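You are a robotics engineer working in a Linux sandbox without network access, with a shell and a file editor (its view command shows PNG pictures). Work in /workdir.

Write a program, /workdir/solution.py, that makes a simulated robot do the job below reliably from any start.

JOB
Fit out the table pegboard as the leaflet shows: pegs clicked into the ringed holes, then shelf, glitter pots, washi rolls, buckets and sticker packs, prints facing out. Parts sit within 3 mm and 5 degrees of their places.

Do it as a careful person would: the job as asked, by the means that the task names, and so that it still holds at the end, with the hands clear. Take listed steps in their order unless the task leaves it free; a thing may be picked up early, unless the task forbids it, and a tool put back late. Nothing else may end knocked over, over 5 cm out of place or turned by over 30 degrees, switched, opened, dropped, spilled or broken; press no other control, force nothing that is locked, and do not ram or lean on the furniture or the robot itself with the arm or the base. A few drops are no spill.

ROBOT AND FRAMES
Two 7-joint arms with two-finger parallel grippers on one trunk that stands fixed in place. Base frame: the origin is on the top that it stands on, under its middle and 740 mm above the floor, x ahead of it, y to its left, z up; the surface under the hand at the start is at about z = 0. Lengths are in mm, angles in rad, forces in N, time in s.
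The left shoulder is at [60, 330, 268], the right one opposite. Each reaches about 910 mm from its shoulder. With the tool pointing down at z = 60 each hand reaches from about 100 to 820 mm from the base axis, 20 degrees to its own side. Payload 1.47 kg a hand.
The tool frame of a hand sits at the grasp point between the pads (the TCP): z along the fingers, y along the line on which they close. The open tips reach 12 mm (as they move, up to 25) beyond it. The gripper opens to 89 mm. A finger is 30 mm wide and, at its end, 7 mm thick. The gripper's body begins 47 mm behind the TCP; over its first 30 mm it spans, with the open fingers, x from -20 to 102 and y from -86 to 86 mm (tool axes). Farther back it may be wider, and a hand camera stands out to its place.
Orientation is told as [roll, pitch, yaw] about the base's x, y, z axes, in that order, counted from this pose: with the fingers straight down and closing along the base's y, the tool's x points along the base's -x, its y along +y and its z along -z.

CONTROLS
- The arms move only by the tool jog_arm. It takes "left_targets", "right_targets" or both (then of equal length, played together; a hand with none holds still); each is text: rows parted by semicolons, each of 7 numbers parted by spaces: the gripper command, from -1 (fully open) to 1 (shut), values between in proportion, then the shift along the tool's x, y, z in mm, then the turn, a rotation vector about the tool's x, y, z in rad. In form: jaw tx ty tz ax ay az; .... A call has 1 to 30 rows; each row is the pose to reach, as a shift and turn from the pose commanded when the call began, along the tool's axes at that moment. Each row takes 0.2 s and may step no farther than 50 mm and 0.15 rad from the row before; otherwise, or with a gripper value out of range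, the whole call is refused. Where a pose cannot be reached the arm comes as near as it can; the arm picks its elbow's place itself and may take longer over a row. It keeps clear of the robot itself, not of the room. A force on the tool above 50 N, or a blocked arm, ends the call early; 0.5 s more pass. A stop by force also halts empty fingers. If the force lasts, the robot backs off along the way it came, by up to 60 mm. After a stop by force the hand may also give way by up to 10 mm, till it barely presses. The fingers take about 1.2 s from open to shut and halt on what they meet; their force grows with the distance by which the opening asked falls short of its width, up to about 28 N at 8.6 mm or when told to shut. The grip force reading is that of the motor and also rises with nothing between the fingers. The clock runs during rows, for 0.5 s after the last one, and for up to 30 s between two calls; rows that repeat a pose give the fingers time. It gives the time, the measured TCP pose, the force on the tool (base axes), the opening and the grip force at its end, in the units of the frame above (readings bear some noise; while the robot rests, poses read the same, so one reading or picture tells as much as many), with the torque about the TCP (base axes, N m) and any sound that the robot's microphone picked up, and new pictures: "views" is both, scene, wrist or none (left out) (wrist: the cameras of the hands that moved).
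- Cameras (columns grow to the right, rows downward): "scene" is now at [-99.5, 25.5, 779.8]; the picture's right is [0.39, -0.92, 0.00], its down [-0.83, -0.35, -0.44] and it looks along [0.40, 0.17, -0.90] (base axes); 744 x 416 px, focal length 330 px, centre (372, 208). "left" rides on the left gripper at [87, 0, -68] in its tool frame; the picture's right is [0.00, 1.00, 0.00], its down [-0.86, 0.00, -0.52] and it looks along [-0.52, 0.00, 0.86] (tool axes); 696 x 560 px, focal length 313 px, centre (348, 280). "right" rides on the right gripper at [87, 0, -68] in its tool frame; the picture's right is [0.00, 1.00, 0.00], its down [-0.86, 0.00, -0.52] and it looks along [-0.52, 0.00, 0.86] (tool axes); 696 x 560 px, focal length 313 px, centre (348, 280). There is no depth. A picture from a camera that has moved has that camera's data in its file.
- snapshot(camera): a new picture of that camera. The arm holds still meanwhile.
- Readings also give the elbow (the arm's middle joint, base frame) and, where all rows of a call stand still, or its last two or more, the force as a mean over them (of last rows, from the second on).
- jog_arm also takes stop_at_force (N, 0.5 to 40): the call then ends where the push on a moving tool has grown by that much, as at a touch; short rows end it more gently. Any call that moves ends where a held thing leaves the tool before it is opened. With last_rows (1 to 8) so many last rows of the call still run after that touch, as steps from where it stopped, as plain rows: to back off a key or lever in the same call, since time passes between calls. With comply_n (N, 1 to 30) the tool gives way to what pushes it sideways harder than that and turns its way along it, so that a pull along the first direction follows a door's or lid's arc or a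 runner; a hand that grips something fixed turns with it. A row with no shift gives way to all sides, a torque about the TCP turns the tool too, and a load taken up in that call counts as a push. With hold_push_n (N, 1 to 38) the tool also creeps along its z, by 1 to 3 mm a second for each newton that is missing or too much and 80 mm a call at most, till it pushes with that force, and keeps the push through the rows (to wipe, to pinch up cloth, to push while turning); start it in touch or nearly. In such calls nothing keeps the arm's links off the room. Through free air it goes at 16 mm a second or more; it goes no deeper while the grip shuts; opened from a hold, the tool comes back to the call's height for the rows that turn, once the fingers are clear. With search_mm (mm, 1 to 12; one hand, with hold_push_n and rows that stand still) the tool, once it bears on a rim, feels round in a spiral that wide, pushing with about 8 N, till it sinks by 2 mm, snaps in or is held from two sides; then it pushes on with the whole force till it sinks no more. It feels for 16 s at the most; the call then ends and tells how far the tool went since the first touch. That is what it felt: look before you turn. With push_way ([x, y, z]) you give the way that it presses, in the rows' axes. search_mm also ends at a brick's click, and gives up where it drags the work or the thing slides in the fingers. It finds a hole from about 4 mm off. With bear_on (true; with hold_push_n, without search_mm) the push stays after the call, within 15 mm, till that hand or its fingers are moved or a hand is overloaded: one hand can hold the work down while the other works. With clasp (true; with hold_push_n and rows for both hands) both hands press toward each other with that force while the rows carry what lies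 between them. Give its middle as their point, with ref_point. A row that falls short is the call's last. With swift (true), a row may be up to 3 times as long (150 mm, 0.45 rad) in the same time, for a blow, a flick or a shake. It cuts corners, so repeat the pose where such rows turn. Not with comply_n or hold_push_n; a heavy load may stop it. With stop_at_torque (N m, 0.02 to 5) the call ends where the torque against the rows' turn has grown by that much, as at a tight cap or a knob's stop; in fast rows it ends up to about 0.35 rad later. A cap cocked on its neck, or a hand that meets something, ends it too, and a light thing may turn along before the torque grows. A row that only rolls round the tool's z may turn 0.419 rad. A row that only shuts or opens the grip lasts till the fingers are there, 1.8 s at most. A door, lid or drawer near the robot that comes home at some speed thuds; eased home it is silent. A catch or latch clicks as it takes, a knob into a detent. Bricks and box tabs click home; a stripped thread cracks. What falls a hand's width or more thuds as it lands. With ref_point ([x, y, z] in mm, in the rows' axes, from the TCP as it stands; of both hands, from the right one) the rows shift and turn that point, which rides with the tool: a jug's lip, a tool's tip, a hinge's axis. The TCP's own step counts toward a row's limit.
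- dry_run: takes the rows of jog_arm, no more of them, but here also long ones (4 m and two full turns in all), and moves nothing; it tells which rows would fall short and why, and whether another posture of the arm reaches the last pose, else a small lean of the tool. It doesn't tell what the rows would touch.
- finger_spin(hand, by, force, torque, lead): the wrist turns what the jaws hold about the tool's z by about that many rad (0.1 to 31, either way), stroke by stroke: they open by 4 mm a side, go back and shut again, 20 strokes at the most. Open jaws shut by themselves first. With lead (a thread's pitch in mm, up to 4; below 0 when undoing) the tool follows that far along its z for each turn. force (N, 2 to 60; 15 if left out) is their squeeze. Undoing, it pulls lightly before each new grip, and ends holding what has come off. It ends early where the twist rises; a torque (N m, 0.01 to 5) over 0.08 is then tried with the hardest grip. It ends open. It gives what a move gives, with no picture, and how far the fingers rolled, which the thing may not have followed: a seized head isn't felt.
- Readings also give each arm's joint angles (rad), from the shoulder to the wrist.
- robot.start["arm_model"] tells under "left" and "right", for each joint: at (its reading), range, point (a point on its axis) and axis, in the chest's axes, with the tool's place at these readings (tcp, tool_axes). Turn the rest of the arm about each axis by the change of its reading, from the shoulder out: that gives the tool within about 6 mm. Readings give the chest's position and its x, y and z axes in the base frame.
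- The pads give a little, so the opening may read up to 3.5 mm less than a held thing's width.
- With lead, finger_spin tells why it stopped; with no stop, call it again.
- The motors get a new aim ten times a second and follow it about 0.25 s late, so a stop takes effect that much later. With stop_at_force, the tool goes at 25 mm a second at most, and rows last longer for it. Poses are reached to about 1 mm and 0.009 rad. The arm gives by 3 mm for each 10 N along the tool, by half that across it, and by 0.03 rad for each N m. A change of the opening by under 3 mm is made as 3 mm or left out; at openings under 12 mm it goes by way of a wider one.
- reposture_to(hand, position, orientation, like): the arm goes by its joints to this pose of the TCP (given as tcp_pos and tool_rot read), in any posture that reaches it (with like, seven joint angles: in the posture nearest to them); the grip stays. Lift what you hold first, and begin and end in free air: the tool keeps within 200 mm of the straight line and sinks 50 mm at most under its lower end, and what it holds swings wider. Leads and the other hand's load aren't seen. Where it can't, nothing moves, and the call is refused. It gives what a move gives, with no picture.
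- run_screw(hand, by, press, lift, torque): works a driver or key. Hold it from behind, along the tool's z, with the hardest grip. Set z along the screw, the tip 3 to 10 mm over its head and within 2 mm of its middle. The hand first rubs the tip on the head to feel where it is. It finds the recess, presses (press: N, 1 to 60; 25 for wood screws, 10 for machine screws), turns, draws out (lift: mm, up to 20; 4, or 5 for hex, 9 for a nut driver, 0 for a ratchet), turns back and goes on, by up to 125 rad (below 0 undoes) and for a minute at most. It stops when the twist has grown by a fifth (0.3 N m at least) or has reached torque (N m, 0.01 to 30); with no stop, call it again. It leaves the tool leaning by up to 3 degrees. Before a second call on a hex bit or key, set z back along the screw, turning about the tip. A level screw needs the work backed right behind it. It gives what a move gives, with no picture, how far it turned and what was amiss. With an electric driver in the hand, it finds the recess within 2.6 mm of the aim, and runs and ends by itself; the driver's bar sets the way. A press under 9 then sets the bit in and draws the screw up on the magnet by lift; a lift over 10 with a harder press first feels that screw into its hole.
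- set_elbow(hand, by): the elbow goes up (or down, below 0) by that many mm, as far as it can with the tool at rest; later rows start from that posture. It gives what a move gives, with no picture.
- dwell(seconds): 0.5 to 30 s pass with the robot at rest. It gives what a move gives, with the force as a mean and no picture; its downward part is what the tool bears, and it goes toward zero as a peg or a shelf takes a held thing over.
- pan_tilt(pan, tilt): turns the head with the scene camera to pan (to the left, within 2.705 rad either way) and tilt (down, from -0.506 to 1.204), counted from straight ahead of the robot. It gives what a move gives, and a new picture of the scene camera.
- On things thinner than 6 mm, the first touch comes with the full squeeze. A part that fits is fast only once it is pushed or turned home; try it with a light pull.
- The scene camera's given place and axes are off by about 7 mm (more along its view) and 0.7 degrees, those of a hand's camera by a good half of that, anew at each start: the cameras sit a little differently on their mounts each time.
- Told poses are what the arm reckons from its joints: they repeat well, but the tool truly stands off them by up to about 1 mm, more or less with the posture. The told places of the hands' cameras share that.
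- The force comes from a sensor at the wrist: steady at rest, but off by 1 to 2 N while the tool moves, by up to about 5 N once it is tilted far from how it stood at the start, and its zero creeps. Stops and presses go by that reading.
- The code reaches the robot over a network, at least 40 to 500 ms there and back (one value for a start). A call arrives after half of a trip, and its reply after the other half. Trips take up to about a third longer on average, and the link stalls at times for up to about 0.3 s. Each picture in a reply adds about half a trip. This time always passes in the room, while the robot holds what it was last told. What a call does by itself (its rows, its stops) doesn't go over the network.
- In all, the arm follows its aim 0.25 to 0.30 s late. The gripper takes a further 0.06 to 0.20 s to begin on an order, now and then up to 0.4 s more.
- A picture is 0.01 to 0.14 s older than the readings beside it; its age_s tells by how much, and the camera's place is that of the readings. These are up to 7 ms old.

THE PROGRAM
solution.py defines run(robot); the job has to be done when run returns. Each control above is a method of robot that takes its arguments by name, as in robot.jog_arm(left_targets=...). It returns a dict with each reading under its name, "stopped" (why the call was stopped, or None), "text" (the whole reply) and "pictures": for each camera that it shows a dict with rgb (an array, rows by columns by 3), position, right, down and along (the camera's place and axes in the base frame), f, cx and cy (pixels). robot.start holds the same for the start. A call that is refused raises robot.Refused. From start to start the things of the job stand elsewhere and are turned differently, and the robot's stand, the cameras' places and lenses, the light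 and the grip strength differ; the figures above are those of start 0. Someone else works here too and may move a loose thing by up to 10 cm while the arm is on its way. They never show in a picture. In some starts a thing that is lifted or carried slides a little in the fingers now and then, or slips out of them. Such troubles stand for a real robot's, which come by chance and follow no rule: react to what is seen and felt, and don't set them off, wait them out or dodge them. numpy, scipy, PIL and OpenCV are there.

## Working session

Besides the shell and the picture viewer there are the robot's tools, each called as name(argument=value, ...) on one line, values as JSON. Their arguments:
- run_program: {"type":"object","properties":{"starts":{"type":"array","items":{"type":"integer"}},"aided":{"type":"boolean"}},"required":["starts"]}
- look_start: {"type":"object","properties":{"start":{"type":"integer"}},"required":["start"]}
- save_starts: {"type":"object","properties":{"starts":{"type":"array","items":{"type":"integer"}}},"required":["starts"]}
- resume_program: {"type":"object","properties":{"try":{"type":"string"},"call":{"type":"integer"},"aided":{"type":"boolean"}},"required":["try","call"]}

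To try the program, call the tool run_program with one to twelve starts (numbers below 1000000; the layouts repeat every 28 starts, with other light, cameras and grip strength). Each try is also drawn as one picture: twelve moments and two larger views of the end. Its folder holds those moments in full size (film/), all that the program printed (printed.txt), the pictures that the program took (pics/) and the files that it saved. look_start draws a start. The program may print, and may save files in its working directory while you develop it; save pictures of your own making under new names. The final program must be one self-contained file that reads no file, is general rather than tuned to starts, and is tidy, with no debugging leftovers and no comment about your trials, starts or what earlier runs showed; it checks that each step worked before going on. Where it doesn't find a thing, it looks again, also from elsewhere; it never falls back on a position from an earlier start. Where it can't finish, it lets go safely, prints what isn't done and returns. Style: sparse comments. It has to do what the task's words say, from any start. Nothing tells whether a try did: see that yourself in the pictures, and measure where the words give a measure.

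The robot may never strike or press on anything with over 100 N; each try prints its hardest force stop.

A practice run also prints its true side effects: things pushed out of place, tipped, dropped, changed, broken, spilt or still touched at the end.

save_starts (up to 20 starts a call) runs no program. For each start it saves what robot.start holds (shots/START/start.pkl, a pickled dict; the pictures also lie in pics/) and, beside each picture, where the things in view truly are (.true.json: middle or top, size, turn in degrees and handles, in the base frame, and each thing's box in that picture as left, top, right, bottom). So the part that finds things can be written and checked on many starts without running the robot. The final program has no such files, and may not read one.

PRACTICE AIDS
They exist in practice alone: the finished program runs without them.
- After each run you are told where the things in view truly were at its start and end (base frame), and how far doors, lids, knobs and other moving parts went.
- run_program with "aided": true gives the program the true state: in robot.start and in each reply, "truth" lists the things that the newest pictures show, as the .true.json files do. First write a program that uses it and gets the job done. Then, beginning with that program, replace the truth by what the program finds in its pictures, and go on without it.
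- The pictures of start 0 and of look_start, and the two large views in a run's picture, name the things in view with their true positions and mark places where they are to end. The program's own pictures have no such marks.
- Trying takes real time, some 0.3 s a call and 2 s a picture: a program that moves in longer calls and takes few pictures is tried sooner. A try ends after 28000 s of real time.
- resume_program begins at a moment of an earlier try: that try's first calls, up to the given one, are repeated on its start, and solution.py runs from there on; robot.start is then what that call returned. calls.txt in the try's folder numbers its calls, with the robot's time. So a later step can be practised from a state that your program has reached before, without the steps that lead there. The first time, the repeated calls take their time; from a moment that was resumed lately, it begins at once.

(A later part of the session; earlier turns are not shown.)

```bash
cd /workdir && cat parts/10_geom.py parts/20_arm.py parts/30_rig.py
```

```text
"""Fits out the table pegboard: pegs, shelf, glitter pots, washi rolls, buckets and sticker packs."""
import itertools
import warnings
from collections import namedtuple

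import cv2
import numpy as np
from scipy.optimize import least_squares
from scipy.spatial.transform import Rotation

HANDS = ("left", "right")
OTHER = {"left": "right", "right": "left"}
SIDE = {"left": 1.0, "right": -1.0}
X, Y, Z = np.eye(3)
DEG = np.pi / 180
norm = np.linalg.norm


class Trouble(Exception):
    """A step did not work; it may be tried again."""


class Refusal(Trouble):
    pass


# ---------------------------------------------------------------- poses (4 x 4, mm)

def unit(v):
    return np.asarray(v, float) / (norm(v, axis=-1, keepdims=True) + 1e-12)


def heading(angle):
    return np.array([np.cos(angle), np.sin(angle), 0.0])


def shift(v):
    T = np.eye(4)
    T[:3, 3] = v
    return T


def turn(rotvec):
    T = np.eye(4)
    T[:3, :3] = cv2.Rodrigues(np.array(rotvec, float))[0]
    return T


def frame(origin, z, x):
    z = unit(z)
    x = unit(x - z * np.dot(x, z))
    T = shift(origin)
    T[:3, :3] = np.stack([x, np.cross(z, x), z], 1)
    return T


def inv(T):
    out = np.eye(4)
    out[:3, :3] = T[:3, :3].T
    out[:3, 3] = -T[:3, :3].T @ T[:3, 3]
    return out


def apply(T, points):
    return np.asarray(points, float) @ np.swapaxes(T[..., :3, :3], -1, -2) + (T[..., None, :3, 3] if T.ndim > 2 else T[:3, 3])


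def rotvec_of(T):
    return Rotation.from_matrix(T[..., :3, :3]).as_rotvec()


def angle_between(a, b):
    return float(np.arccos(np.clip(np.dot(unit(a), unit(b)), -1, 1)))


def gap(A, B):
    return float(norm(A[:3, 3] - B[:3, 3])), float(norm(rotvec_of(inv(A) @ B)))


def blend(A, B, s):
    T = A @ turn(rotvec_of(inv(A) @ B) * s)
    T[:3, 3] = A[:3, 3] * (1 - s) + B[:3, 3] * s
    return T


def line(poses, step=12.0, twist=0.08):
    out = [poses[0]]
    for A, B in zip(poses, poses[1:]):
        d, a = gap(A, B)
        n = max(1, int(np.ceil(max(d / step, a / twist))))
        out += [blend(A, B, (i + 1) / n) for i in range(n)]
    return np.array(out)


def wrap(angle, period=2 * np.pi):
    return (angle + period / 2) % period - period / 2


# ---------------------------------------------------------------- arm model

SHOULDER = {h: np.array([60.0, 330.0 * SIDE[h], 268.0]) for h in HANDS}
JOINT_SIGN = {"left": np.array([-1.0, 1, -1, 1, -1, 1, -1]), "right": np.ones(7)}
JOINT_LOW = np.array([-3.054, -2.024, -3.054, -0.052, -3.054, -1.0, -3.054])
JOINT_HIGH = np.array([3.054, 2.059, 3.054, 2.96, 3.054, 3.106, 3.054])
UPPER_ARM, FOREARM, WRIST = np.array([[52.5, 0, 293.0], [-77.5, 0, 342.5], [-76.0, 0, 246.8]])
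FLANGE = np.diag([-1.0, -1.0, 1.0])
FULL_OPEN = 89.0
FINGERTIP = 25.0

UPPER_BALLS = np.array([[0, 0, 90, 62], [0, 0, 170, 60], [20, 0, 235, 66], [52.5, 0, 293, 82]], float)
KEEP_OUT = np.array([[52.5 * f, 0, 293 * f, 124] for f in np.linspace(0, 1, 6)])
FORE_BALLS = np.array([[-55, 0, 65, 64], [-77.5, 0, 135, 54], [-77.5, 0, 190, 54], [-77.5, 0, 245, 62],
                       [-77.5, 0, 295, 68], [-77.5, 0, 342.5, 70]], float)
WRIST_BALLS = np.array([[-38, 0, 0, 52], [-76, 0, 0, 52], [-76, 0, 45, 52], [-76, 0, 80, 48]], float)


def about(axis, angle):
    angle = np.asarray(angle, float)
    i, j = (axis + 1) % 3, (axis + 2) % 3
    R = np.zeros(angle.shape + (3, 3))
    R[..., axis, axis] = 1
    R[..., i, i] = R[..., j, j] = np.cos(angle)
    R[..., j, i] = np.sin(angle)
    R[..., i, j] = -np.sin(angle)
    return R


def links(hand, q):
    """Frames of the upper arm, forearm, wrist and tool."""
    q = np.asarray(q, float) * JOINT_SIGN[hand]
    F = np.zeros((4,) + q.shape[:-1] + (4, 4))
    F[..., 3, 3] = 1
    R, P = F[..., :3, :3], F[..., :3, 3]
    R[0] = about(2, q[..., 0]) @ about(1, q[..., 1]) @ about(2, q[..., 2])
    R[1] = R[0] @ about(1, q[..., 3])
    R[2] = R[1] @ about(2, q[..., 4]) @ about(1, q[..., 5])
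    R[3] = R[2] @ about(2, q[..., 6]) @ FLANGE
    P[0] = SHOULDER[hand]
    for i, link in enumerate((UPPER_ARM, FOREARM, WRIST)):
        P[i + 1] = P[i] + R[i] @ link
    return F


def jacobian(hand, Q):
    F = links(hand, Q)
    R, P = F[..., :3, :3], F[..., :3, 3]
    second = about(2, Q[:, 0] * JOINT_SIGN[hand][0])[:, :, 1]
    axes = np.stack([second * 0 + Z, second, R[0, :, :, 2], R[0, :, :, 1], R[1, :, :, 2], R[2, :, :, 1], R[2, :, :, 2]], 1)
    axes = axes * JOINT_SIGN[hand][:, None]
    lever = P[3][:, None] - np.swapaxes(P[[0, 0, 0, 1, 2, 2, 3]], 0, 1)
    return np.swapaxes(np.concatenate([np.cross(axes, lever) / 1000, axes], 2), 1, 2), F[3]


def joint_room(Q):
    return np.minimum(Q - JOINT_LOW, JOINT_HIGH - Q).min(-1)


def postures(hand, T, count=60):
    """Joint angles that reach T, sampled over the last joint."""
    q7 = np.linspace(JOINT_LOW[6], JOINT_HIGH[6], count)
    R6 = T[:3, :3] @ FLANGE @ about(2, -q7)
    reach = T[:3, 3] - R6 @ WRIST - SHOULDER[hand]
    a, b = norm(UPPER_ARM), norm(FOREARM)
    bend = ((reach ** 2).sum(1) - a * a - b * b) / (2 * a * b)
    q4 = np.arccos(np.clip(bend, -1, 1)) + np.arcsin(UPPER_ARM[0] / a) - np.arcsin(FOREARM[0] / b)
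    in4 = about(1, -q4) @ UPPER_ARM + FOREARM
    in6 = np.einsum("nji,nj->ni", R6, reach)
    sine = -in6[:, 1] / in4[:, 0]
    ok = (abs(bend) < 0.96) & (abs(sine) < 1)
    q7, R6, q4, in4, in6, sine = (v[ok] for v in (q7, R6, q4, in4, in6, sine))
    found = []
    for q5 in (np.arcsin(sine), wrap(np.pi - np.arcsin(sine))):
        q6 = wrap(np.arctan2(in4[:, 0] * np.cos(q5), in4[:, 2]) - np.arctan2(in6[:, 0], in6[:, 2]))
        R = R6 @ about(1, -q6) @ about(2, -q5) @ about(1, -q4)
        for s in (1, -1):
            found.append(np.stack([np.arctan2(s * R[:, 1, 2], s * R[:, 0, 2]), s * np.arccos(np.clip(R[:, 2, 2], -1, 1)),
                                   np.arctan2(s * R[:, 2, 1], -s * R[:, 2, 0]), q4, q5, q6, q7], 1))
    Q = np.vstack(found) * JOINT_SIGN[hand]
    return Q[joint_room(Q) > 0.1]


def follow(hand, Q, path):
    """Postures along a tool path when the joints move least, from each of Q, and how far each gets."""
    Q, track, good = np.array(Q, float), [], []
    least = np.minimum(joint_room(Q) - 0.01, 0.06)
    for goal in path:
        ok = True
        for _ in range(2):
            J, T = jacobian(hand, Q)
            error = np.hstack([(goal[:3, 3] - T[:, :3, 3]) / 1000, rotvec_of(goal[:3, :3] @ np.swapaxes(T[:, :3, :3], 1, 2))])
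            Jt = np.swapaxes(J, 1, 2)
            step = (Jt @ np.linalg.solve(J @ Jt + 1e-6 * np.eye(6), error[..., None]))[..., 0]
            Q = Q + np.clip(step, -0.5, 0.5)
            ok = ok & (abs(step).max(1) < 0.4)
        good.append(ok & (joint_room(Q) > least) & (norm(error[:, :3], axis=1) < 0.004) & (Q[:, 3] > 0.6))
        track.append(Q)
    return np.stack(track, 1), np.logical_and.accumulate(np.stack(good, 1), 1)


def hand_balls(opening):
    """The gripper as balls (x, y, z, radius) in the tool frame."""
    tip = np.interp(opening, [40, 58, 75, 89], [FINGERTIP, 22, 17.5, 12])
    half = opening / 2
    knuckle = np.array([np.interp(opening, [0, 22, 58, 89], v) for v in ([43, 53, 67, 78], [-45, -50, -57, -67])])
    pivot = np.array([half + 9, tip - 45])
    balls = []
    for s in (1, -1):
        balls += [(x, s * (half + 3.5), tip - d, 3.5) for x in (-12, -6, 0, 6, 12) for d in (3, 9)]
        balls += [(x, s * (half + 6.5), tip - d, 6.5) for x in (-9, 0, 9) for d in (17, 26, 35)]
        for f in (0, 0.35, 0.7, 1):
            y, z = pivot + (knuckle - pivot) * f
            balls += [(x, s * y, z, 9) for x in (-6, 6)]
        balls += [(x, s * y, -56, 10) for x in (-12, 7, 25) for y in (14, 42)]
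        balls += [(6, s * 24, -78, 31), (2, s * 17, -110, 38), (0, s * 13, -140, 39)]
        balls += [(-50, s * 7, z, 14) for z in (-89, -108)]
    balls += [(92, 0, -78, 21), (70, 0, -92, 9), (55, 0, -102, 9)]
    return np.array(balls, float)


def placed(T, balls):
    centres = apply(T, balls[:, :3])
    return np.concatenate([centres, np.broadcast_to(balls[:, 3:], centres.shape[:-1] + (1,))], -1)


def arm_balls(F):
    return [placed(T, balls) for T, balls in zip(F, (UPPER_BALLS, FORE_BALLS, WRIST_BALLS))]


def ball_gap(a, b):
    return (norm(a[..., :, None, :3] - b[..., None, :, :3], axis=-1) - a[..., :, None, 3] - b[..., None, :, 3]).min((-1, -2))


def box(T, size):
    return T, np.array(size, float) / 2, False


def drum(T, diameter, height):
    return T, np.array([diameter, diameter, height], float) / 2, True


def clearance(balls, solids):
    """Least distance from a set of balls (or each of several sets) to boxes and drums."""
    least = np.full(balls.shape[:-2], 200.0)
    low, high = (balls[..., :3] - balls[..., 3:]).reshape(-1, 3).min(0), (balls[..., :3] + balls[..., 3:]).reshape(-1, 3).max(0)
    for T, half, is_round in solids:
        extent = abs(T[:3, :3]) @ half + 60
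        if (T[:3, 3] - extent > high).any() or (T[:3, 3] + extent < low).any():
            continue
        local = (balls[..., :3] - T[:3, 3]) @ T[:3, :3]
        a, b, c = local[..., 0], local[..., 1], abs(local[..., 2]) - half[2]
        if is_round:
            a = b = np.sqrt(a * a + b * b) - half[0]
            outside = np.maximum(a, 0) ** 2 + np.maximum(c, 0) ** 2
        else:
            a, b = abs(a) - half[0], abs(b) - half[1]
            outside = np.maximum(a, 0) ** 2 + np.maximum(b, 0) ** 2 + np.maximum(c, 0) ** 2
        distance = np.sqrt(outside) + np.minimum(np.maximum(np.maximum(a, b), c), 0)
        least = np.minimum(least, (distance - balls[..., 3]).min(-1))
    return least


# ---------------------------------------------------------------- moving

LEVEL_TOOL = np.diag([-1.0, 1.0, -1.0])
COLUMN = {h: drum(shift(SHOULDER[h] * (1, 1, 0) + 165 * Z), 128, 330) for h in HANDS}
TRUNK = [drum(shift(150 * Z), 96, 300), box(shift((-85, 0, 530)), (230, 90, 660))]
TABLE = box(shift(-100 * Z), (4000, 4000, 200))
CLUTTER = box(shift(-50 * Z), (4000, 4000, 200))
PARK = {h: np.array([1.3 * SIDE[h], -0.15, 0, 1.55, 0, 1.7, 0]) * JOINT_SIGN[h] for h in HANDS}
JOINT_COST = np.array([1.0, 1.2, 0.9, 0.8, 0.6, 0.7, 0.35])
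JOINT_SPREAD = np.array([1.0, 0.8, 1.0, 0.8, 1.2, 1.0, 1.2])
JOINT_RANGE = np.maximum(JOINT_LOW + 0.12, [-9, -9, -9, 0.75, -9, -9, -9]), JOINT_HIGH - 0.12
ROOM, STRIDE, TWIST = 20.0, 36.0, 0.12
NO_LOAD = np.zeros((0, 4))
Move = namedtuple("Move", "cost hand index path first last")


class Rig:
    """The robot together with a model of the room; plans and makes moves that keep clear."""

    def __init__(self, robot):
        self.robot = robot
        self.now = robot.start
        self.solids = {"floors": [TABLE]}
        self.asked = dict.fromkeys(HANDS, FULL_OPEN)
        self.load = dict.fromkeys(HANDS, NO_LOAD)
        self.random = np.random.default_rng(0)

    def call(self, control, **arguments):
        try:
            reply = getattr(self.robot, control)(**arguments)
        except self.robot.Refused as refusal:
            raise Refusal(f"{control} was refused: {refusal}") from None
        self.now = {**self.now, **reply}
        return reply

    def tool(self, hand):
        T = shift(self.now[hand + "_tcp_pos"])
        T[:3, :3] = Rotation.from_euler("xyz", self.now[hand + "_tool_rot"]).as_matrix() @ LEVEL_TOOL
        return T

    def joints(self, hand):
        return np.array(self.now[hand + "_joint angles"])

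    def opening(self, hand):
        return self.now[hand + "_opening"]

    def force(self, hand):
        return np.array(self.now[hand + "_contact_force"])

    def room(self, ignore=()):
        return [solid for name, group in self.solids.items() if name not in ignore for solid in group]

    def tool_balls(self, hand):
        return np.vstack([hand_balls(self.opening(hand)), self.load[hand]])

    def body(self, hand, q=None, balls=None):
        F = links(hand, self.joints(hand) if q is None else q)
        return np.vstack(arm_balls(F) + [placed(F[3], self.tool_balls(hand) if balls is None else balls)])

    def barred(self, hand, q=None, balls=None):
        """The room that an arm denies the other: the controller keeps a wide berth of the upper arm."""
        q = self.joints(hand) if q is None else q
        return np.vstack([self.body(hand, q, balls), placed(links(hand, q)[0], KEEP_OUT)])

    def hand_room(self, poses, balls, ignore=()):
        """Clearance of the hand at each pose; it may come close to what things stand on."""
        balls = placed(np.asarray(poses), balls)
        room = clearance(balls, self.room((*ignore, "floors")) + TRUNK + list(COLUMN.values()))
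        return np.where(clearance(balls, self.solids["floors"]) > 0.4, room, -1)

    def arm_room(self, hand, Q, balls, other=None):
        """Clearance of the links from the room, and of the whole arm from the rest of the robot."""
        F = links(hand, Q)
        upper, fore, wrist = arm_balls(F)
        tool = placed(F[3], balls)
        lower = np.concatenate([fore[..., 2:, :], wrist], -2)
        whole = np.concatenate([upper[..., 1:, :], fore, wrist], -2)
        least = np.minimum(clearance(whole, self.room() + TRUNK + [COLUMN[OTHER[hand]]]), clearance(fore, [CLUTTER]))
        least = np.minimum(least, clearance(lower, [COLUMN[hand]]) + 12)
        least = np.minimum(least, ball_gap(np.concatenate([wrist, tool[..., ::2, :]], -2), upper) + 5)
        least = np.minimum(least, ball_gap(tool[..., ::2, :], fore[..., :4, :]) + 10)
        other = self.barred(OTHER[hand]) if other is None else other
        mine = np.concatenate([whole, tool], -2)
        flat = mine.reshape(-1, 4)
        near = ((other[:, :3] > flat[:, :3].min(0) - 240) & (other[:, :3] < flat[:, :3].max(0) + 240)).all(1)
        if near.any():
            least = np.minimum(least, ball_gap(mine, other[near]) - 5)
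        return least

    @staticmethod
    def strain(hand, Q, near):
        """How awkward each posture is, and how far from the posture near."""
        J = jacobian(hand, Q)[0]
        nimble = np.sqrt(np.maximum(np.linalg.eigvalsh(J @ np.swapaxes(J, 1, 2))[:, 0], 0))
        elbow = links(hand, Q)[1][:, 2, 3]
        return (0.35 * abs(Q - near) @ JOINT_COST + 6 * np.maximum(0.45 - joint_room(Q), 0) + 30 * np.maximum(0.08 - nimble, 0)
                + np.maximum(480 - elbow, 0) / 120 + 0.6 * np.maximum(abs(Q[:, [0, 2, 4]]) - 1.7, 0).sum(1))

    def posture(self, hand, path, balls, near, other=None):
        """(cost, first posture, last posture) of the best way for the arm to take the tool along a path."""
        path = line(path, 30, 0.12)
        Q = postures(hand, path[-1])
        if not len(Q):
            return None
        cost = self.strain(hand, Q, near)
        order = np.argsort(cost)[:40]
        room = self.arm_room(hand, Q[order], balls, other)
        order, room = order[room > 5], room[room > 5]
        if not len(order):
            return None
        cost = cost[order] + np.maximum(30 - room, 0) / 20
        best = np.argsort(cost)[:8]
        tracks, ok = follow(hand, Q[order[best]], path[::-1])
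        for track, c in zip(tracks[ok[:, -1]], cost[best][ok[:, -1]]):
            if self.arm_room(hand, track, balls, other).min() > 5:
                return c + 6 * max(0.3 - joint_room(track).min(), 0), track[-1], track[0]
        return None

    def rate(self, hand, paths, balls, margin, ignore=(), near=None, costs=0.0):
        """For each tool path what its tightness costs, and a guess of its whole cost; infinite where it won't do."""
        near = self.joints(hand) if near is None else near
        reach = norm(paths[..., :3, 3] - 247 * paths[..., :3, 2] - SHOULDER[hand], axis=-1)
        index = np.flatnonzero(((reach < 730) & (reach > 140)).all(1))
        tight, guess = np.full((2, len(paths)), np.inf)
        if len(index):
            room = self.hand_room(paths[index], balls, ignore).min(1)
            tight[index] = np.where(room > margin, np.maximum(margin + 10 - room, 0) / 6, np.inf)
        tight += costs
        for n in np.argsort(tight + np.maximum(reach.max(1) - 520, 0) / 100)[:min(70, np.isfinite(tight).sum())]:
            Q = postures(hand, paths[n, len(paths[n]) // 2], 30)
            if len(Q):
                guess[n] = tight[n] + self.strain(hand, Q, near).min()
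        return tight, guess

    def choose(self, hand, paths, balls, margin, ignore=(), near=None, costs=0.0, other=None, tries=5):
        """The best of several tool paths: clear of the room and easy on the arm."""
        paths, near = np.asarray(paths), self.joints(hand) if near is None else near
        tight, guess = self.rate(hand, paths, balls, margin, ignore, near, costs)
        best, failures = None, 0
        for n in np.argsort(guess)[:np.isfinite(guess).sum()]:
            if failures > tries or best and guess[n] > best.cost - 0.15:
                break
            found = self.hand_room(line(paths[n]), balls, ignore).min() > margin and self.posture(hand, paths[n], balls, near, other)
            if not found:
                failures += 1
            elif best is None or tight[n] + found[0] < best.cost:
                best = Move(tight[n] + found[0], hand, n, paths[n], *found[1:])
        return best

    def can_follow(self, hand, path, balls=None):
        track, ok = follow(hand, self.joints(hand)[None], line([self.tool(hand)] + list(path), 20))
        return bool(ok[0, -1]) and self.arm_room(hand, track[0], self.tool_balls(hand) if balls is None else balls).min() > 0

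    def route(self, hand, goal):
        """A short clear way through joint space, in small steps: two trees grow from its ends till they meet."""
        start, balls, other = self.joints(hand), self.tool_balls(hand), self.barred(OTHER[hand])
        solids = self.room() + TRUNK + list(COLUMN.values())
        ends = links(hand, np.array([start, goal]))[3]
        rearmost = min(ends[:, 0, 3].min() - 20, 150) if len(self.load[hand]) else -1000

        def room(Q):
            T = links(hand, Q)[3]
            least = np.minimum(clearance(placed(T, balls), solids), self.arm_room(hand, Q, balls, other) + 10)
            return np.where(T[:, 0, 3] < rearmost, -50, least)

        at_ends = np.minimum(room(np.array([start, goal])), ROOM) - 2

        def reach(a, b):
            """The last clear posture on the line from a to b."""
            Q = np.linspace(a, b, int(abs(a - b) @ JOINT_COST / 0.05) + 2)
            need = np.minimum(ROOM, np.minimum(at_ends[0] + 25 * abs(Q - start) @ JOINT_COST, at_ends[1] + 25 * abs(Q - goal) @ JOINT_COST))
            for first in range(1, len(Q), 16):
                clear = room(Q[first:first + 16]) >= need[first:first + 16]
                if not clear.all():
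                    return Q[max(first + np.argmin(clear) - 3, 0)]
            return b

        def grow(tree, target):
            branch = tree[np.argmin(norm((np.array([branch[-1] for branch in tree]) - target) * JOINT_COST, axis=1))]
            tree.append(branch + [reach(branch[-1], target)])
            return tree[-1][-1]

        trees = [[[start]], [[goal]]]
        for tree, T in zip(trees, ends):
            for way in (Z, -T[:3, 2], Z - X, -X):
                track, ok = follow(hand, tree[0], [shift(unit(way) * d) @ T for d in range(25, 175, 25)])
                for q in track[ok][1::2]:
                    grow(tree, q)
        for n in range(400):
            target = start + (goal - start) * self.random.random() + self.random.normal(0, min(0.2 + n / 60, 1.1), 7) * JOINT_SPREAD
            node = grow(trees[n % 2], np.clip(target, *JOINT_RANGE)) if n else start
            if grow(trees[1 - n % 2], node) is node:
                break
        else:
            raise Trouble("no clear way for the arm")
        way = (trees[0][-1] if n else [start]) + trees[1][-1][::-1]
        for _ in range(40 * (len(way) > 2)):
            marks = np.r_[0, np.cumsum(norm(np.diff(way, axis=0) * JOINT_COST, axis=1))]
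            cut = np.sort(np.clip(self.random.uniform(-0.2, 1.2, 2), 0, 1)) * marks[-1]
            a, b = np.array([np.interp(cut, marks, joint) for joint in np.transpose(way)]).T
            if norm((a - b) * JOINT_COST) < cut[1] - cut[0] - 0.05 and reach(a, b) is b:
                way = [q for q, m in zip(way, marks) if m < cut[0]] + [a, b] + [q for q, m in zip(way, marks) if m > cut[1]]
        return np.vstack([self.steps(hand, a, b) for a, b in zip(way, way[1:]) if abs(a - b).max() > 1e-6] or [goal[None]])

    @staticmethod
    def steps(hand, a, b):
        T = links(hand, np.linspace(a, b, 13))[3]
        distance, angle = np.max([gap(A, B) for A, B in zip(T, T[1:])], 0) * 12
        return np.linspace(a, b, int(max(distance / STRIDE, angle / TWIST, abs(a - b).max() / 0.16)) + 2)[1:]

    def swing_elbow(self, hand, q):
        T = links(hand, q)[3]
        with warnings.catch_warnings():
            warnings.simplefilter("ignore")
            orientation = Rotation.from_matrix(T[:3, :3] @ LEVEL_TOOL).as_euler("xyz")
        self.call("reposture_to", hand=hand, position=T[:3, 3].tolist(), orientation=orientation.tolist(), like=q.tolist())

    def travel(self, hand, goal, end=None):
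        """To the posture goal. The tool goes by rows; where the elbow strays from the plan it is set right."""
        balls, way, troubles = self.tool_balls(hand), self.route(hand, goal), 0
        while len(way):
            path = links(hand, way)[3]
            track, ok = (v[0] for v in follow(hand, self.joints(hand)[None], path))
            stray = abs(track - way).max(1)
            ok &= (stray < 0.55) & (self.arm_room(hand, track, balls) > np.minimum(self.arm_room(hand, way, balls) - 4, 8))
            count = len(way) if ok.all() else int(np.argmin(ok))
            arrives = count == len(way) and stray[-1] < 0.25
            if count and not arrives:
                space = clearance(placed(path[:count], balls), self.room())
                count = int(np.argmax(np.minimum(space, 90) + 200 * stray[:count])) + 1
            if count == len(way) and end is not None:
                path[-1] = end
            if count:
                self.jog(hand, path[:count], step=STRIDE + 5, rest=2 * arrives)
                self.expect(hand, path[count - 1])
            if arrives:
                break
            try:
                self.swing_elbow(hand, way[max(count - 1, 0)])
                self.expect(hand, path[max(count - 1, 0)])
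                astray = abs(self.joints(hand) - way[max(count - 1, 0)]).max() > 0.3
            except Refusal:
                astray = True
            troubles += astray
            if troubles > 3:
                raise Trouble(f"the {hand} arm does not take the posture")
            way = self.route(hand, goal) if astray else way[max(count, 1):]

    def expect(self, hand, T):
        if not self.now["stopped"] and gap(self.tool(hand), T)[0] > 4:
            self.jog(hand, [T], step=15, rest=1)
        distance, angle = gap(self.tool(hand), T)
        if self.now["stopped"] or distance > 6 or angle > 0.06:
            raise Trouble(f"the {hand} arm did not get through ({self.now['stopped']})")

    def parked(self, hand):
        return abs(self.joints(hand) - PARK[hand])[:6].max() < 0.35

    def park(self, hand):
        if not self.parked(hand):
            self.travel(hand, np.r_[PARK[hand][:6], np.clip(self.joints(hand)[6], -2.2, 2.2)])

    def jog(self, hand, path=(), opening=None, step=25.0, rest=0, **options):
        """Take the tool along straight lines through the poses of path, then rest for some rows."""
        if opening is not None:
            self.asked[hand] = float(np.clip(opening, 0, FULL_OPEN))
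        jaw = 1 - 2 * self.asked[hand] / FULL_OPEN
        base = self.tool(hand)
        poses = list(line([base] + list(path), step, TWIST + 0.02)[1:])
        if poses and step > 20:
            poses.insert(-1, blend(([base] + poses)[-2], poses[-1], 0.75))
        poses += (poses[-1:] or [base]) * max(rest, 0 if poses else 1)
        while poses:
            part, poses = [inv(base) @ T for T in poses[:30]], poses[30:]
            rows = ";".join(" ".join(f"{v:.4f}" for v in (jaw, *T[:3, 3], *rotvec_of(T))) for T in part)
            self.call("jog_arm", **{hand + "_targets": rows}, **options)
            if self.now["stopped"]:
                break
            base = base @ part[-1]
        return self.now["stopped"]

    def come_to_rest(self):
        for _ in range(4):
            before = [self.tool(hand) for hand in HANDS]
            self.call("dwell", seconds=0.5)
            if all(d < 0.25 and a < 0.0025 for d, a in map(gap, before, map(self.tool, HANDS))):
                break
```

```bash
cd /workdir && cat parts/40_shapes.py parts/45_kinds.py
```

```text
# ---------------------------------------------------------------- shapes

def ring_of(count):
    angles = (np.arange(count) + 0.5) * 2 * np.pi / count
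    return np.stack([np.cos(angles), np.sin(angles), 0 * angles], 1)


def columns(*parts):
    parts = [np.atleast_2d(np.array(p, float)) for p in parts]
    return np.hstack([np.broadcast_to(p, (max(map(len, parts)), p.shape[1])) for p in parts])


def rim(centre, radius, count, face=Z, wall=True):
    """Edge samples (point, tangent, the normals on either side) of a level circle."""
    out = ring_of(count)
    return columns(centre + radius * out, np.cross(Z, out), face, out if wall else face)


def edge(a, b, one, other, count):
    a, b = np.array(a, float), np.array(b, float)
    return columns(a + (b - a) * ((np.arange(count) + 0.5) / count)[:, None], unit(b - a), one, other)


def cuboid(size, centre=(0, 0, 0), spacing=8.0):
    half, axes, rows = np.array(size, float) / 2, np.eye(3), []
    for i, s, t in itertools.product(range(3), (1, -1), (1, -1)):
        one, other = s * axes[i - 1], t * axes[i - 2]
        middle = centre + (one + other) * half
        rows.append(edge(middle - axes[i] * half, middle + axes[i] * half, one, other, int(size[i] / spacing + 0.5)))
    return np.vstack(rows)


def tube(centre, heights, radii):
    """Flank samples (point on the axis, axis, radius, slope) of an upright cylinder or cone."""
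    heights, radii = np.array(heights, float), np.broadcast_to(radii, len(heights))
    slope = (radii[-1] - radii[0]) / (heights[-1] - heights[0])
    return columns(centre + heights[:, None] * Z, Z, radii[:, None], slope)


def wall(height, radius, count):
    return columns(height * Z + radius * ring_of(count), ring_of(count))


def moved(T, rows):
    rows = rows.reshape(len(rows), -1, 3) @ T[:3, :3].T
    rows[:, 0] += T[:3, 3]
    return rows.reshape(len(rows), -1)


class Shape:
    """How a kind of thing looks and how much room it takes, in its own frame."""

    def __init__(self, edges, patches, solids=(), tubes=(), rests=(), spacing=6.0, sure=0.5):
        self.edges = np.vstack(edges)
        self.rests, self.spacing, self.sure = rests, spacing, sure
        self.tubes = np.vstack([np.zeros((0, 8)), *tubes])
        self.patches = patches
        self.solids = list(solids)

    def outline(self, eyes):
        """Points and tangents of the outline as seen from each eye, and which of them face it."""
        eyes = eyes[:, None]
        point, tangent, one, other = np.split(self.edges, 4, 1)
        sight = unit(eyes - point)
        facing = [np.maximum((sight * one).sum(2), (sight * other).sum(2)) > 0.08]
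        points, tangents = [np.broadcast_to(point, sight.shape)], [np.broadcast_to(tangent, sight.shape)]
        centre, axis, radius, slope = np.split(self.tubes, [3, 6, 7], 1)
        along = ((eyes - centre) * axis).sum(2, keepdims=True)
        across = eyes - centre - along * axis
        cosine = (radius + slope * along) / (norm(across, axis=2, keepdims=True) + 1e-9)
        for s in (1, -1):
            out = cosine * unit(across) + s * np.sqrt(np.clip(1 - cosine ** 2, 0, 1)) * np.cross(axis, unit(across))
            points.append(centre + radius * out)
            tangents.append(axis + slope * out)
            facing.append(abs(cosine[..., 0]) < 0.8)
        return np.concatenate(points, 1), np.concatenate(tangents, 1), np.concatenate(facing, 1)

    def at(self, pose):
        return [(pose @ T, half, is_round) for T, half, is_round in self.solids]

    def balls(self):
        rows = []
        for T, half, is_round in self.solids:
            radius = np.clip(half.min(), 5, 15)
            inner = np.maximum(half - radius, 0)
            grid = np.array(list(itertools.product(*(np.linspace(-h, h, int(np.ceil(h / radius)) + 1) for h in inner))))
            if is_round:
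                grid[:, :2] *= np.minimum(1, inner[0] / (norm(grid[:, :2], axis=1, keepdims=True) + 1e-9))
            rows.append(columns(apply(T, grid), radius * 1.2))
        return np.vstack(rows)


# The board's frame sits on its face at the middle hole of the lowest row: x into it, y left, z up.
PITCH, LOWEST_ROW = 70.0, 100.0
RINGED = [(0, 0), (1, 0), (2, 0), (4, 1), (6, 1), (0, 2), (2, 2), (4, 3), (6, 3)]
OUT_OF_BOARD = frame((0, 0, 0), -X, Z)


def hole(column, row):
    return np.array([0.0, (3 - column) * PITCH, row * PITCH])


def board_shape():
    edges, patches = [], {"teal": [], "dark": [], "yellow": [], "white": []}
    for place in itertools.product(range(7), range(4)):
        T = shift(hole(*place)) @ OUT_OF_BOARD
        edges.append(moved(T, rim(0 * Z, 11.2 if place in RINGED else 6.15, 12, wall=False)))
        if place in RINGED:
            patches["teal"].append(moved(T, columns(8.7 * ring_of(4), Z)))
        else:
            patches["dark"].append(moved(T, columns(0 * Z, Z)))
        patches["yellow" if place[1] % 2 else "white"].append(moved(T, columns(26 * ring_of(4), Z)))
    solids = [box(shift((150, 0, 77.5)), (303, 526, 357))] + [box(shift((14, s * 252, -94)), (150, 34, 13)) for s in (1, -1)]
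    return Shape(edges, {name: np.vstack(rows) for name, rows in patches.items()}, solids)


HOLES = np.array([hole(*place) for place in itertools.product(range(7), range(4))])
BOARD = board_shape()
BOARD_AFAR = Shape([BOARD.edges], {"dark": columns(HOLES, -X),
                                   "yellow": BOARD.patches["yellow"], "white": BOARD.patches["white"],
                                   **{f"{name} end {s}": columns([(0, s * y, z) for y in ys for z in (55, 85, 195, 225)], -X)
                                      for name, ys in (("yellow", (190, 230)), ("other", (256,))) for s in (1, -1)}})
BACK_WALL = box(shift((460, 0, 400)), (600, 4000, 2000))
LEAFLET = box(shift((-72, -525, -100)) @ turn(Y * 30 * DEG) @ shift((100, 0, 165)), (204, 470, 350))
CLOTHES = box(shift((-330, -900, -100)), (520, 860, 110))



Grasp = namedtuple("Grasp", "pose width gape cost")
DOWN = frame((0, 0, 0), -Z, X)
ON_SIDE, OVER = turn(Y * np.pi / 2), turn(X * np.pi)


def spins(count):
    return np.array([turn(Z * 2 * np.pi * k / count) for k in range(count)])


def grasps(points, tilts, bite, width, gape, cost=0.0, turns=(0, 180), axes=np.eye(4)):
    """The tool comes down the z of axes, tilted about the line on which it closes; its tips pass each point by bite."""
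    tip = np.interp(width, [40, 58, 75], [FINGERTIP, 22, 17.5])
    return [Grasp(shift(p) @ axes @ turn(Z * a * DEG) @ turn(Y * t * DEG) @ DOWN @ shift((bite - tip) * Z), width, gape, cost)
            for p, t, a in itertools.product(points, tilts, turns)]


def both(*values):
    return [s * v for v in values for s in ((1, -1) if v else (1,))]


def resting(height, pose=np.eye(4), yaws=1, period=360):
    return [turn(Z * k * period / yaws * DEG) @ shift(height * Z) @ pose for k in range(yaws)]


class Kind(Shape):
    """A shape that can be handled: its grasps, its like poses, the ways it can rest and its way onto the board."""

    def __init__(self, edges, patches, solids, tubes=(), rests=(), spacing=6.0, sure=0.6, stands=None, lean=np.eye(4), **handling):
        super().__init__(edges, patches, solids, tubes, rests, spacing, sure)
        self.stands, self.lean = stands or rests, lean
        self.load = self.balls()
        self.grasps, self.twins, self.falls, self.entry, self.lift = (handling[key] for key in ("grasps", "twins", "falls", "entry", "lift"))


def points_on(xs, ys, zs, normal):
    return columns(np.array(list(itertools.product(xs, ys, zs)), float), normal)


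def rectangle(length, width, height, count):
    corners = [(a * length / 2, b * width / 2, height) for a, b in ((1, 1), (-1, 1), (-1, -1), (1, -1))]
    return np.vstack([edge(corners[i - 1], corners[i], Z, Z, count) for i in range(4)])


def handle(count):
    angles = np.linspace(0.2, np.pi - 0.2, count)
    centres = np.stack([28 * np.cos(angles), 0 * angles, 10 + 36.5 * np.sin(angles)], 1)
    return columns(centres, unit(np.stack([-28 * np.sin(angles), 0 * angles, 36.5 * np.cos(angles)], 1)), 1.5, 0)


TRAY_FLOOR, TRAY_INSIDE = 6.0, np.array([135.0, 125.0])
TRAY = Shape([rectangle(270, 250, 12.5, 16), rectangle(278, 258, 12.5, 8)],
             {"grey": points_on((-122, -60, 0, 60, 122), (-112, -55, 0, 55, 112), [TRAY_FLOOR], Z),
              "bare": np.vstack([points_on(both(149), (-90, 0, 90), [0], Z), points_on((-90, 0, 90), both(139), [0], Z)])},
             [box(shift((x, 0, 6)), (5, 259, 13.5)) for x in both(137)] + [box(shift((0, y, 6)), (279, 5, 13.5)) for y in both(127)],
             rests=resting(0, yaws=24, period=180), spacing=16)
SOCKETS = points_on((-45, 0, 45), (-45, 0, 45), [0], Z)[:, :3]
BLOCK = Shape([rectangle(120, 120, 17, 14)],
              {"wood": points_on(both(22, 55), both(22, 55), [17], Z),
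               "grey": np.vstack([points_on(both(68), (-30, 0, 30), [17], Z), points_on((-30, 0, 30), both(68), [17], Z)])},
              [box(shift(8.5 * Z), (120, 120, 18))], rests=resting(0, yaws=9, period=90), spacing=10, sure=0.65)
RACK = Shape([moved(shift(y * Y), rectangle(200, 8.5, 18, 14)[np.r_[14:28, 42:56, 7, 35]]) for y in both(7.75)],
             {"wood": points_on(np.linspace(-94, 94, 11), both(7.75), [18], Z),
              "grey": points_on(both(0, 45, 90), both(22), [18], Z)},
             [box(shift(9 * Z), (200, 25, 19))], rests=resting(0, yaws=30, period=180), spacing=8)

PEG = Kind(
    [rim(s * 42.5 * Z, 5.5, 8, s * Z) for s in (1, -1)],
    {"own": np.vstack([wall(h, 6, 6) for h in (-36, -18, 0, 18, 36)])},
    [drum(np.eye(4), 12, 85)], [tube(0 * Z, np.linspace(-38, 38, 16), 6)],
    grasps=grasps([22.5 * Z], both(25), 17, 12, 28, 0, [0]) + grasps([22.5 * Z], both(15, 35), 17, 12, 28, 0.3, [0]),
    twins=spins(24), rests=[], sure=0.25, falls=resting(6, ON_SIDE, 24, 180) + resting(42.5),
    entry=[(-34, 0, 0)], lift=95)

POT = Kind(
    [rim(22 * Z, 15, 24), rim(-22 * Z, 15, 16, -Z)],
    {"own": np.vstack([columns(s * 22 * Z + 9 * ring_of(5), s * Z) for s in (1, -1)] + [wall(h, 15, 8) for h in (-10, 12)]),
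     "other": np.vstack([columns(h * Z + 36 * ring_of(8), Z) for h in (0,)])},
    [drum(np.eye(4), 30, 44)], [tube(0 * Z, np.linspace(-18, 18, 7), 15)],
    grasps=grasps([9 * Z], both(35), 10, 30, 43, 0, [0]) + grasps([9 * Z], both(22, 50), 10, 30, 43, 0.3, [0]),
    twins=spins(24), rests=resting(22), falls=resting(15, ON_SIDE, 18, 180),
    entry=[(-25, 0, 30), (0, 0, 15)], lift=60)

ROLL = Kind(
    [rim(s * 7.5 * Z, r, n, s * Z, r > 20) for s in (1, -1) for r, n in ((22, 24), (16.3, 16), (14.5, 16))],
    {"own": np.vstack([columns(s * 7.5 * Z + 19.3 * ring_of(10), s * Z) for s in (1, -1)] + [wall(0, 22, 10)]),
     "core": np.vstack([columns(s * 7.5 * Z + 15.4 * ring_of(12), s * Z) for s in (1, -1)]),
     "other": np.vstack([columns(34 * ring_of(8), s * Z) for s in (1, -1)])},
    [drum(np.eye(4), 44, 15)], [tube(0 * Z, (-3, 3), 22)],
    grasps=grasps([0 * Z], [0], 4.5, 44, 56, 0, [0]) + grasps([0 * Z], both(12), 3, 44, 56, 0.1, [0])
    + grasps([0 * Z], both(24), 1, 44, 56, 0.8, [0]),
    twins=np.vstack([spins(24), OVER @ spins(24)]), rests=resting(7.5), spacing=3.5, falls=resting(22, ON_SIDE, 12, 180),
    entry=[(-48, 0, 8.5), (0, 0, 6)], lift=55)

BUCKET = Kind(
    [rim(10 * Z, 25.5, 28, wall=False), rim(-48 * Z, 20, 16, -Z)],
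    {"own": np.vstack([wall(h, r, 10) for h, r in ((-32, 21.5), (-15, 23), (2, 24.7))] + [columns(10 * Z + 24.8 * ring_of(10), Z)]),
     "dark": columns(10 * Z + 18 * ring_of(8), Z)},
    [drum(shift(-19 * Z), 51, 58), box(shift(29 * Z), (59, 5, 38))], [tube(0 * Z, np.linspace(-42, 4, 8), np.linspace(20.5, 25, 8)), handle(15)],
    grasps=[g._replace(cost=abs(a) / 40 + abs(abs(t) - 55) / 40) for a in (0, *both(15, 30, 45)) for t in both(40, 55, 68)
            for g in grasps([-12 * Z], [t], 11, 48, 70, 0, [90 + a])],
    twins=spins(2), rests=resting(48), spacing=4, sure=0.5, stands=resting(48, yaws=6, period=180), falls=[],
    entry=[(-50, 0, 12), (0, 0, 12)], lift=60)

PACK = Kind(
    [cuboid((62, 4, 95), spacing=6)] + [moved(shift((0, s * 2, 33)) @ turn(-X * s * np.pi / 2), rim(0 * Z, 8.5, 12, wall=False)) for s in (1, -1)],
    {"own": np.vstack([points_on(both(16, 27), [2 * s], (42, 34, 26), s * Y) for s in (1, -1)]
                      + [points_on(both(28.5), [2 * s], (10, -10), s * Y) for s in (1, -1)]),
     "vivid": points_on((0, *both(18.6)), [-2], (2.6, -16), -Y)},
    [box(np.eye(4), (62, 4, 95))],
    grasps=[g for tilts, bite, cost in (([0], 7, 0), (both(12), 5, 0.3), (both(22), 3, 0.8))
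            for g in grasps([(x, 0, 39.5) for x in both(27)], tilts, bite, 4, 16, cost)],
    twins=spins(1), rests=[], sure=0.45, falls=[],
    lean=shift(41.5 * Z) @ turn(X * 12.5 * DEG) @ shift(-41.5 * Z), entry=[(-58, 0, 2.5), (0, 0, 2.5)], lift=45)

SHELF = Kind(
    [cuboid((190, 54, 15), (0, 0, 4))] + [rim((x, 0, 11.5), 16, 20, wall=False) for x in (-60, 0, 60)],
    {"own": np.vstack([points_on(both(30, 86), (-19, 0, 19), [11.5], Z), points_on((-60, 0, 60), both(22), [11.5], Z)]
                      + [points_on(both(20, 55, 85), [27 * s], [4], s * Y) for s in (1, -1)]),
     "other": np.vstack([points_on(both(0, 70), both(40), [11.5], Z), points_on(both(108), both(12), [11.5], Z)])},
    [box(shift(4 * Z), (190, 54, 15))] + [box(shift((x, 0, -7.5)), (10, 54, 8)) for x in both(83)],
    grasps=grasps([(x, 0, 4) for x in both(42)], [0, *both(18, 34)], 4.5, 54, 70, turns=[0, 180])
    + [g._replace(cost=abs(t) / 50 + abs(x) / 60) for x in (0, *both(25)) for t in (0, *both(18, 36, 52))
       for g in grasps([(x, 16, 4)], [t], 11, 15, 34, axes=turn(-X * np.pi / 2))],
    twins=spins(2), rests=resting(11.5, yaws=18, period=180), spacing=10, sure=0.67, stands=resting(11.5, yaws=6, period=180), falls=[],
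    entry=[(-60, 0, 16), (0, 0, 14)], lift=60)
```

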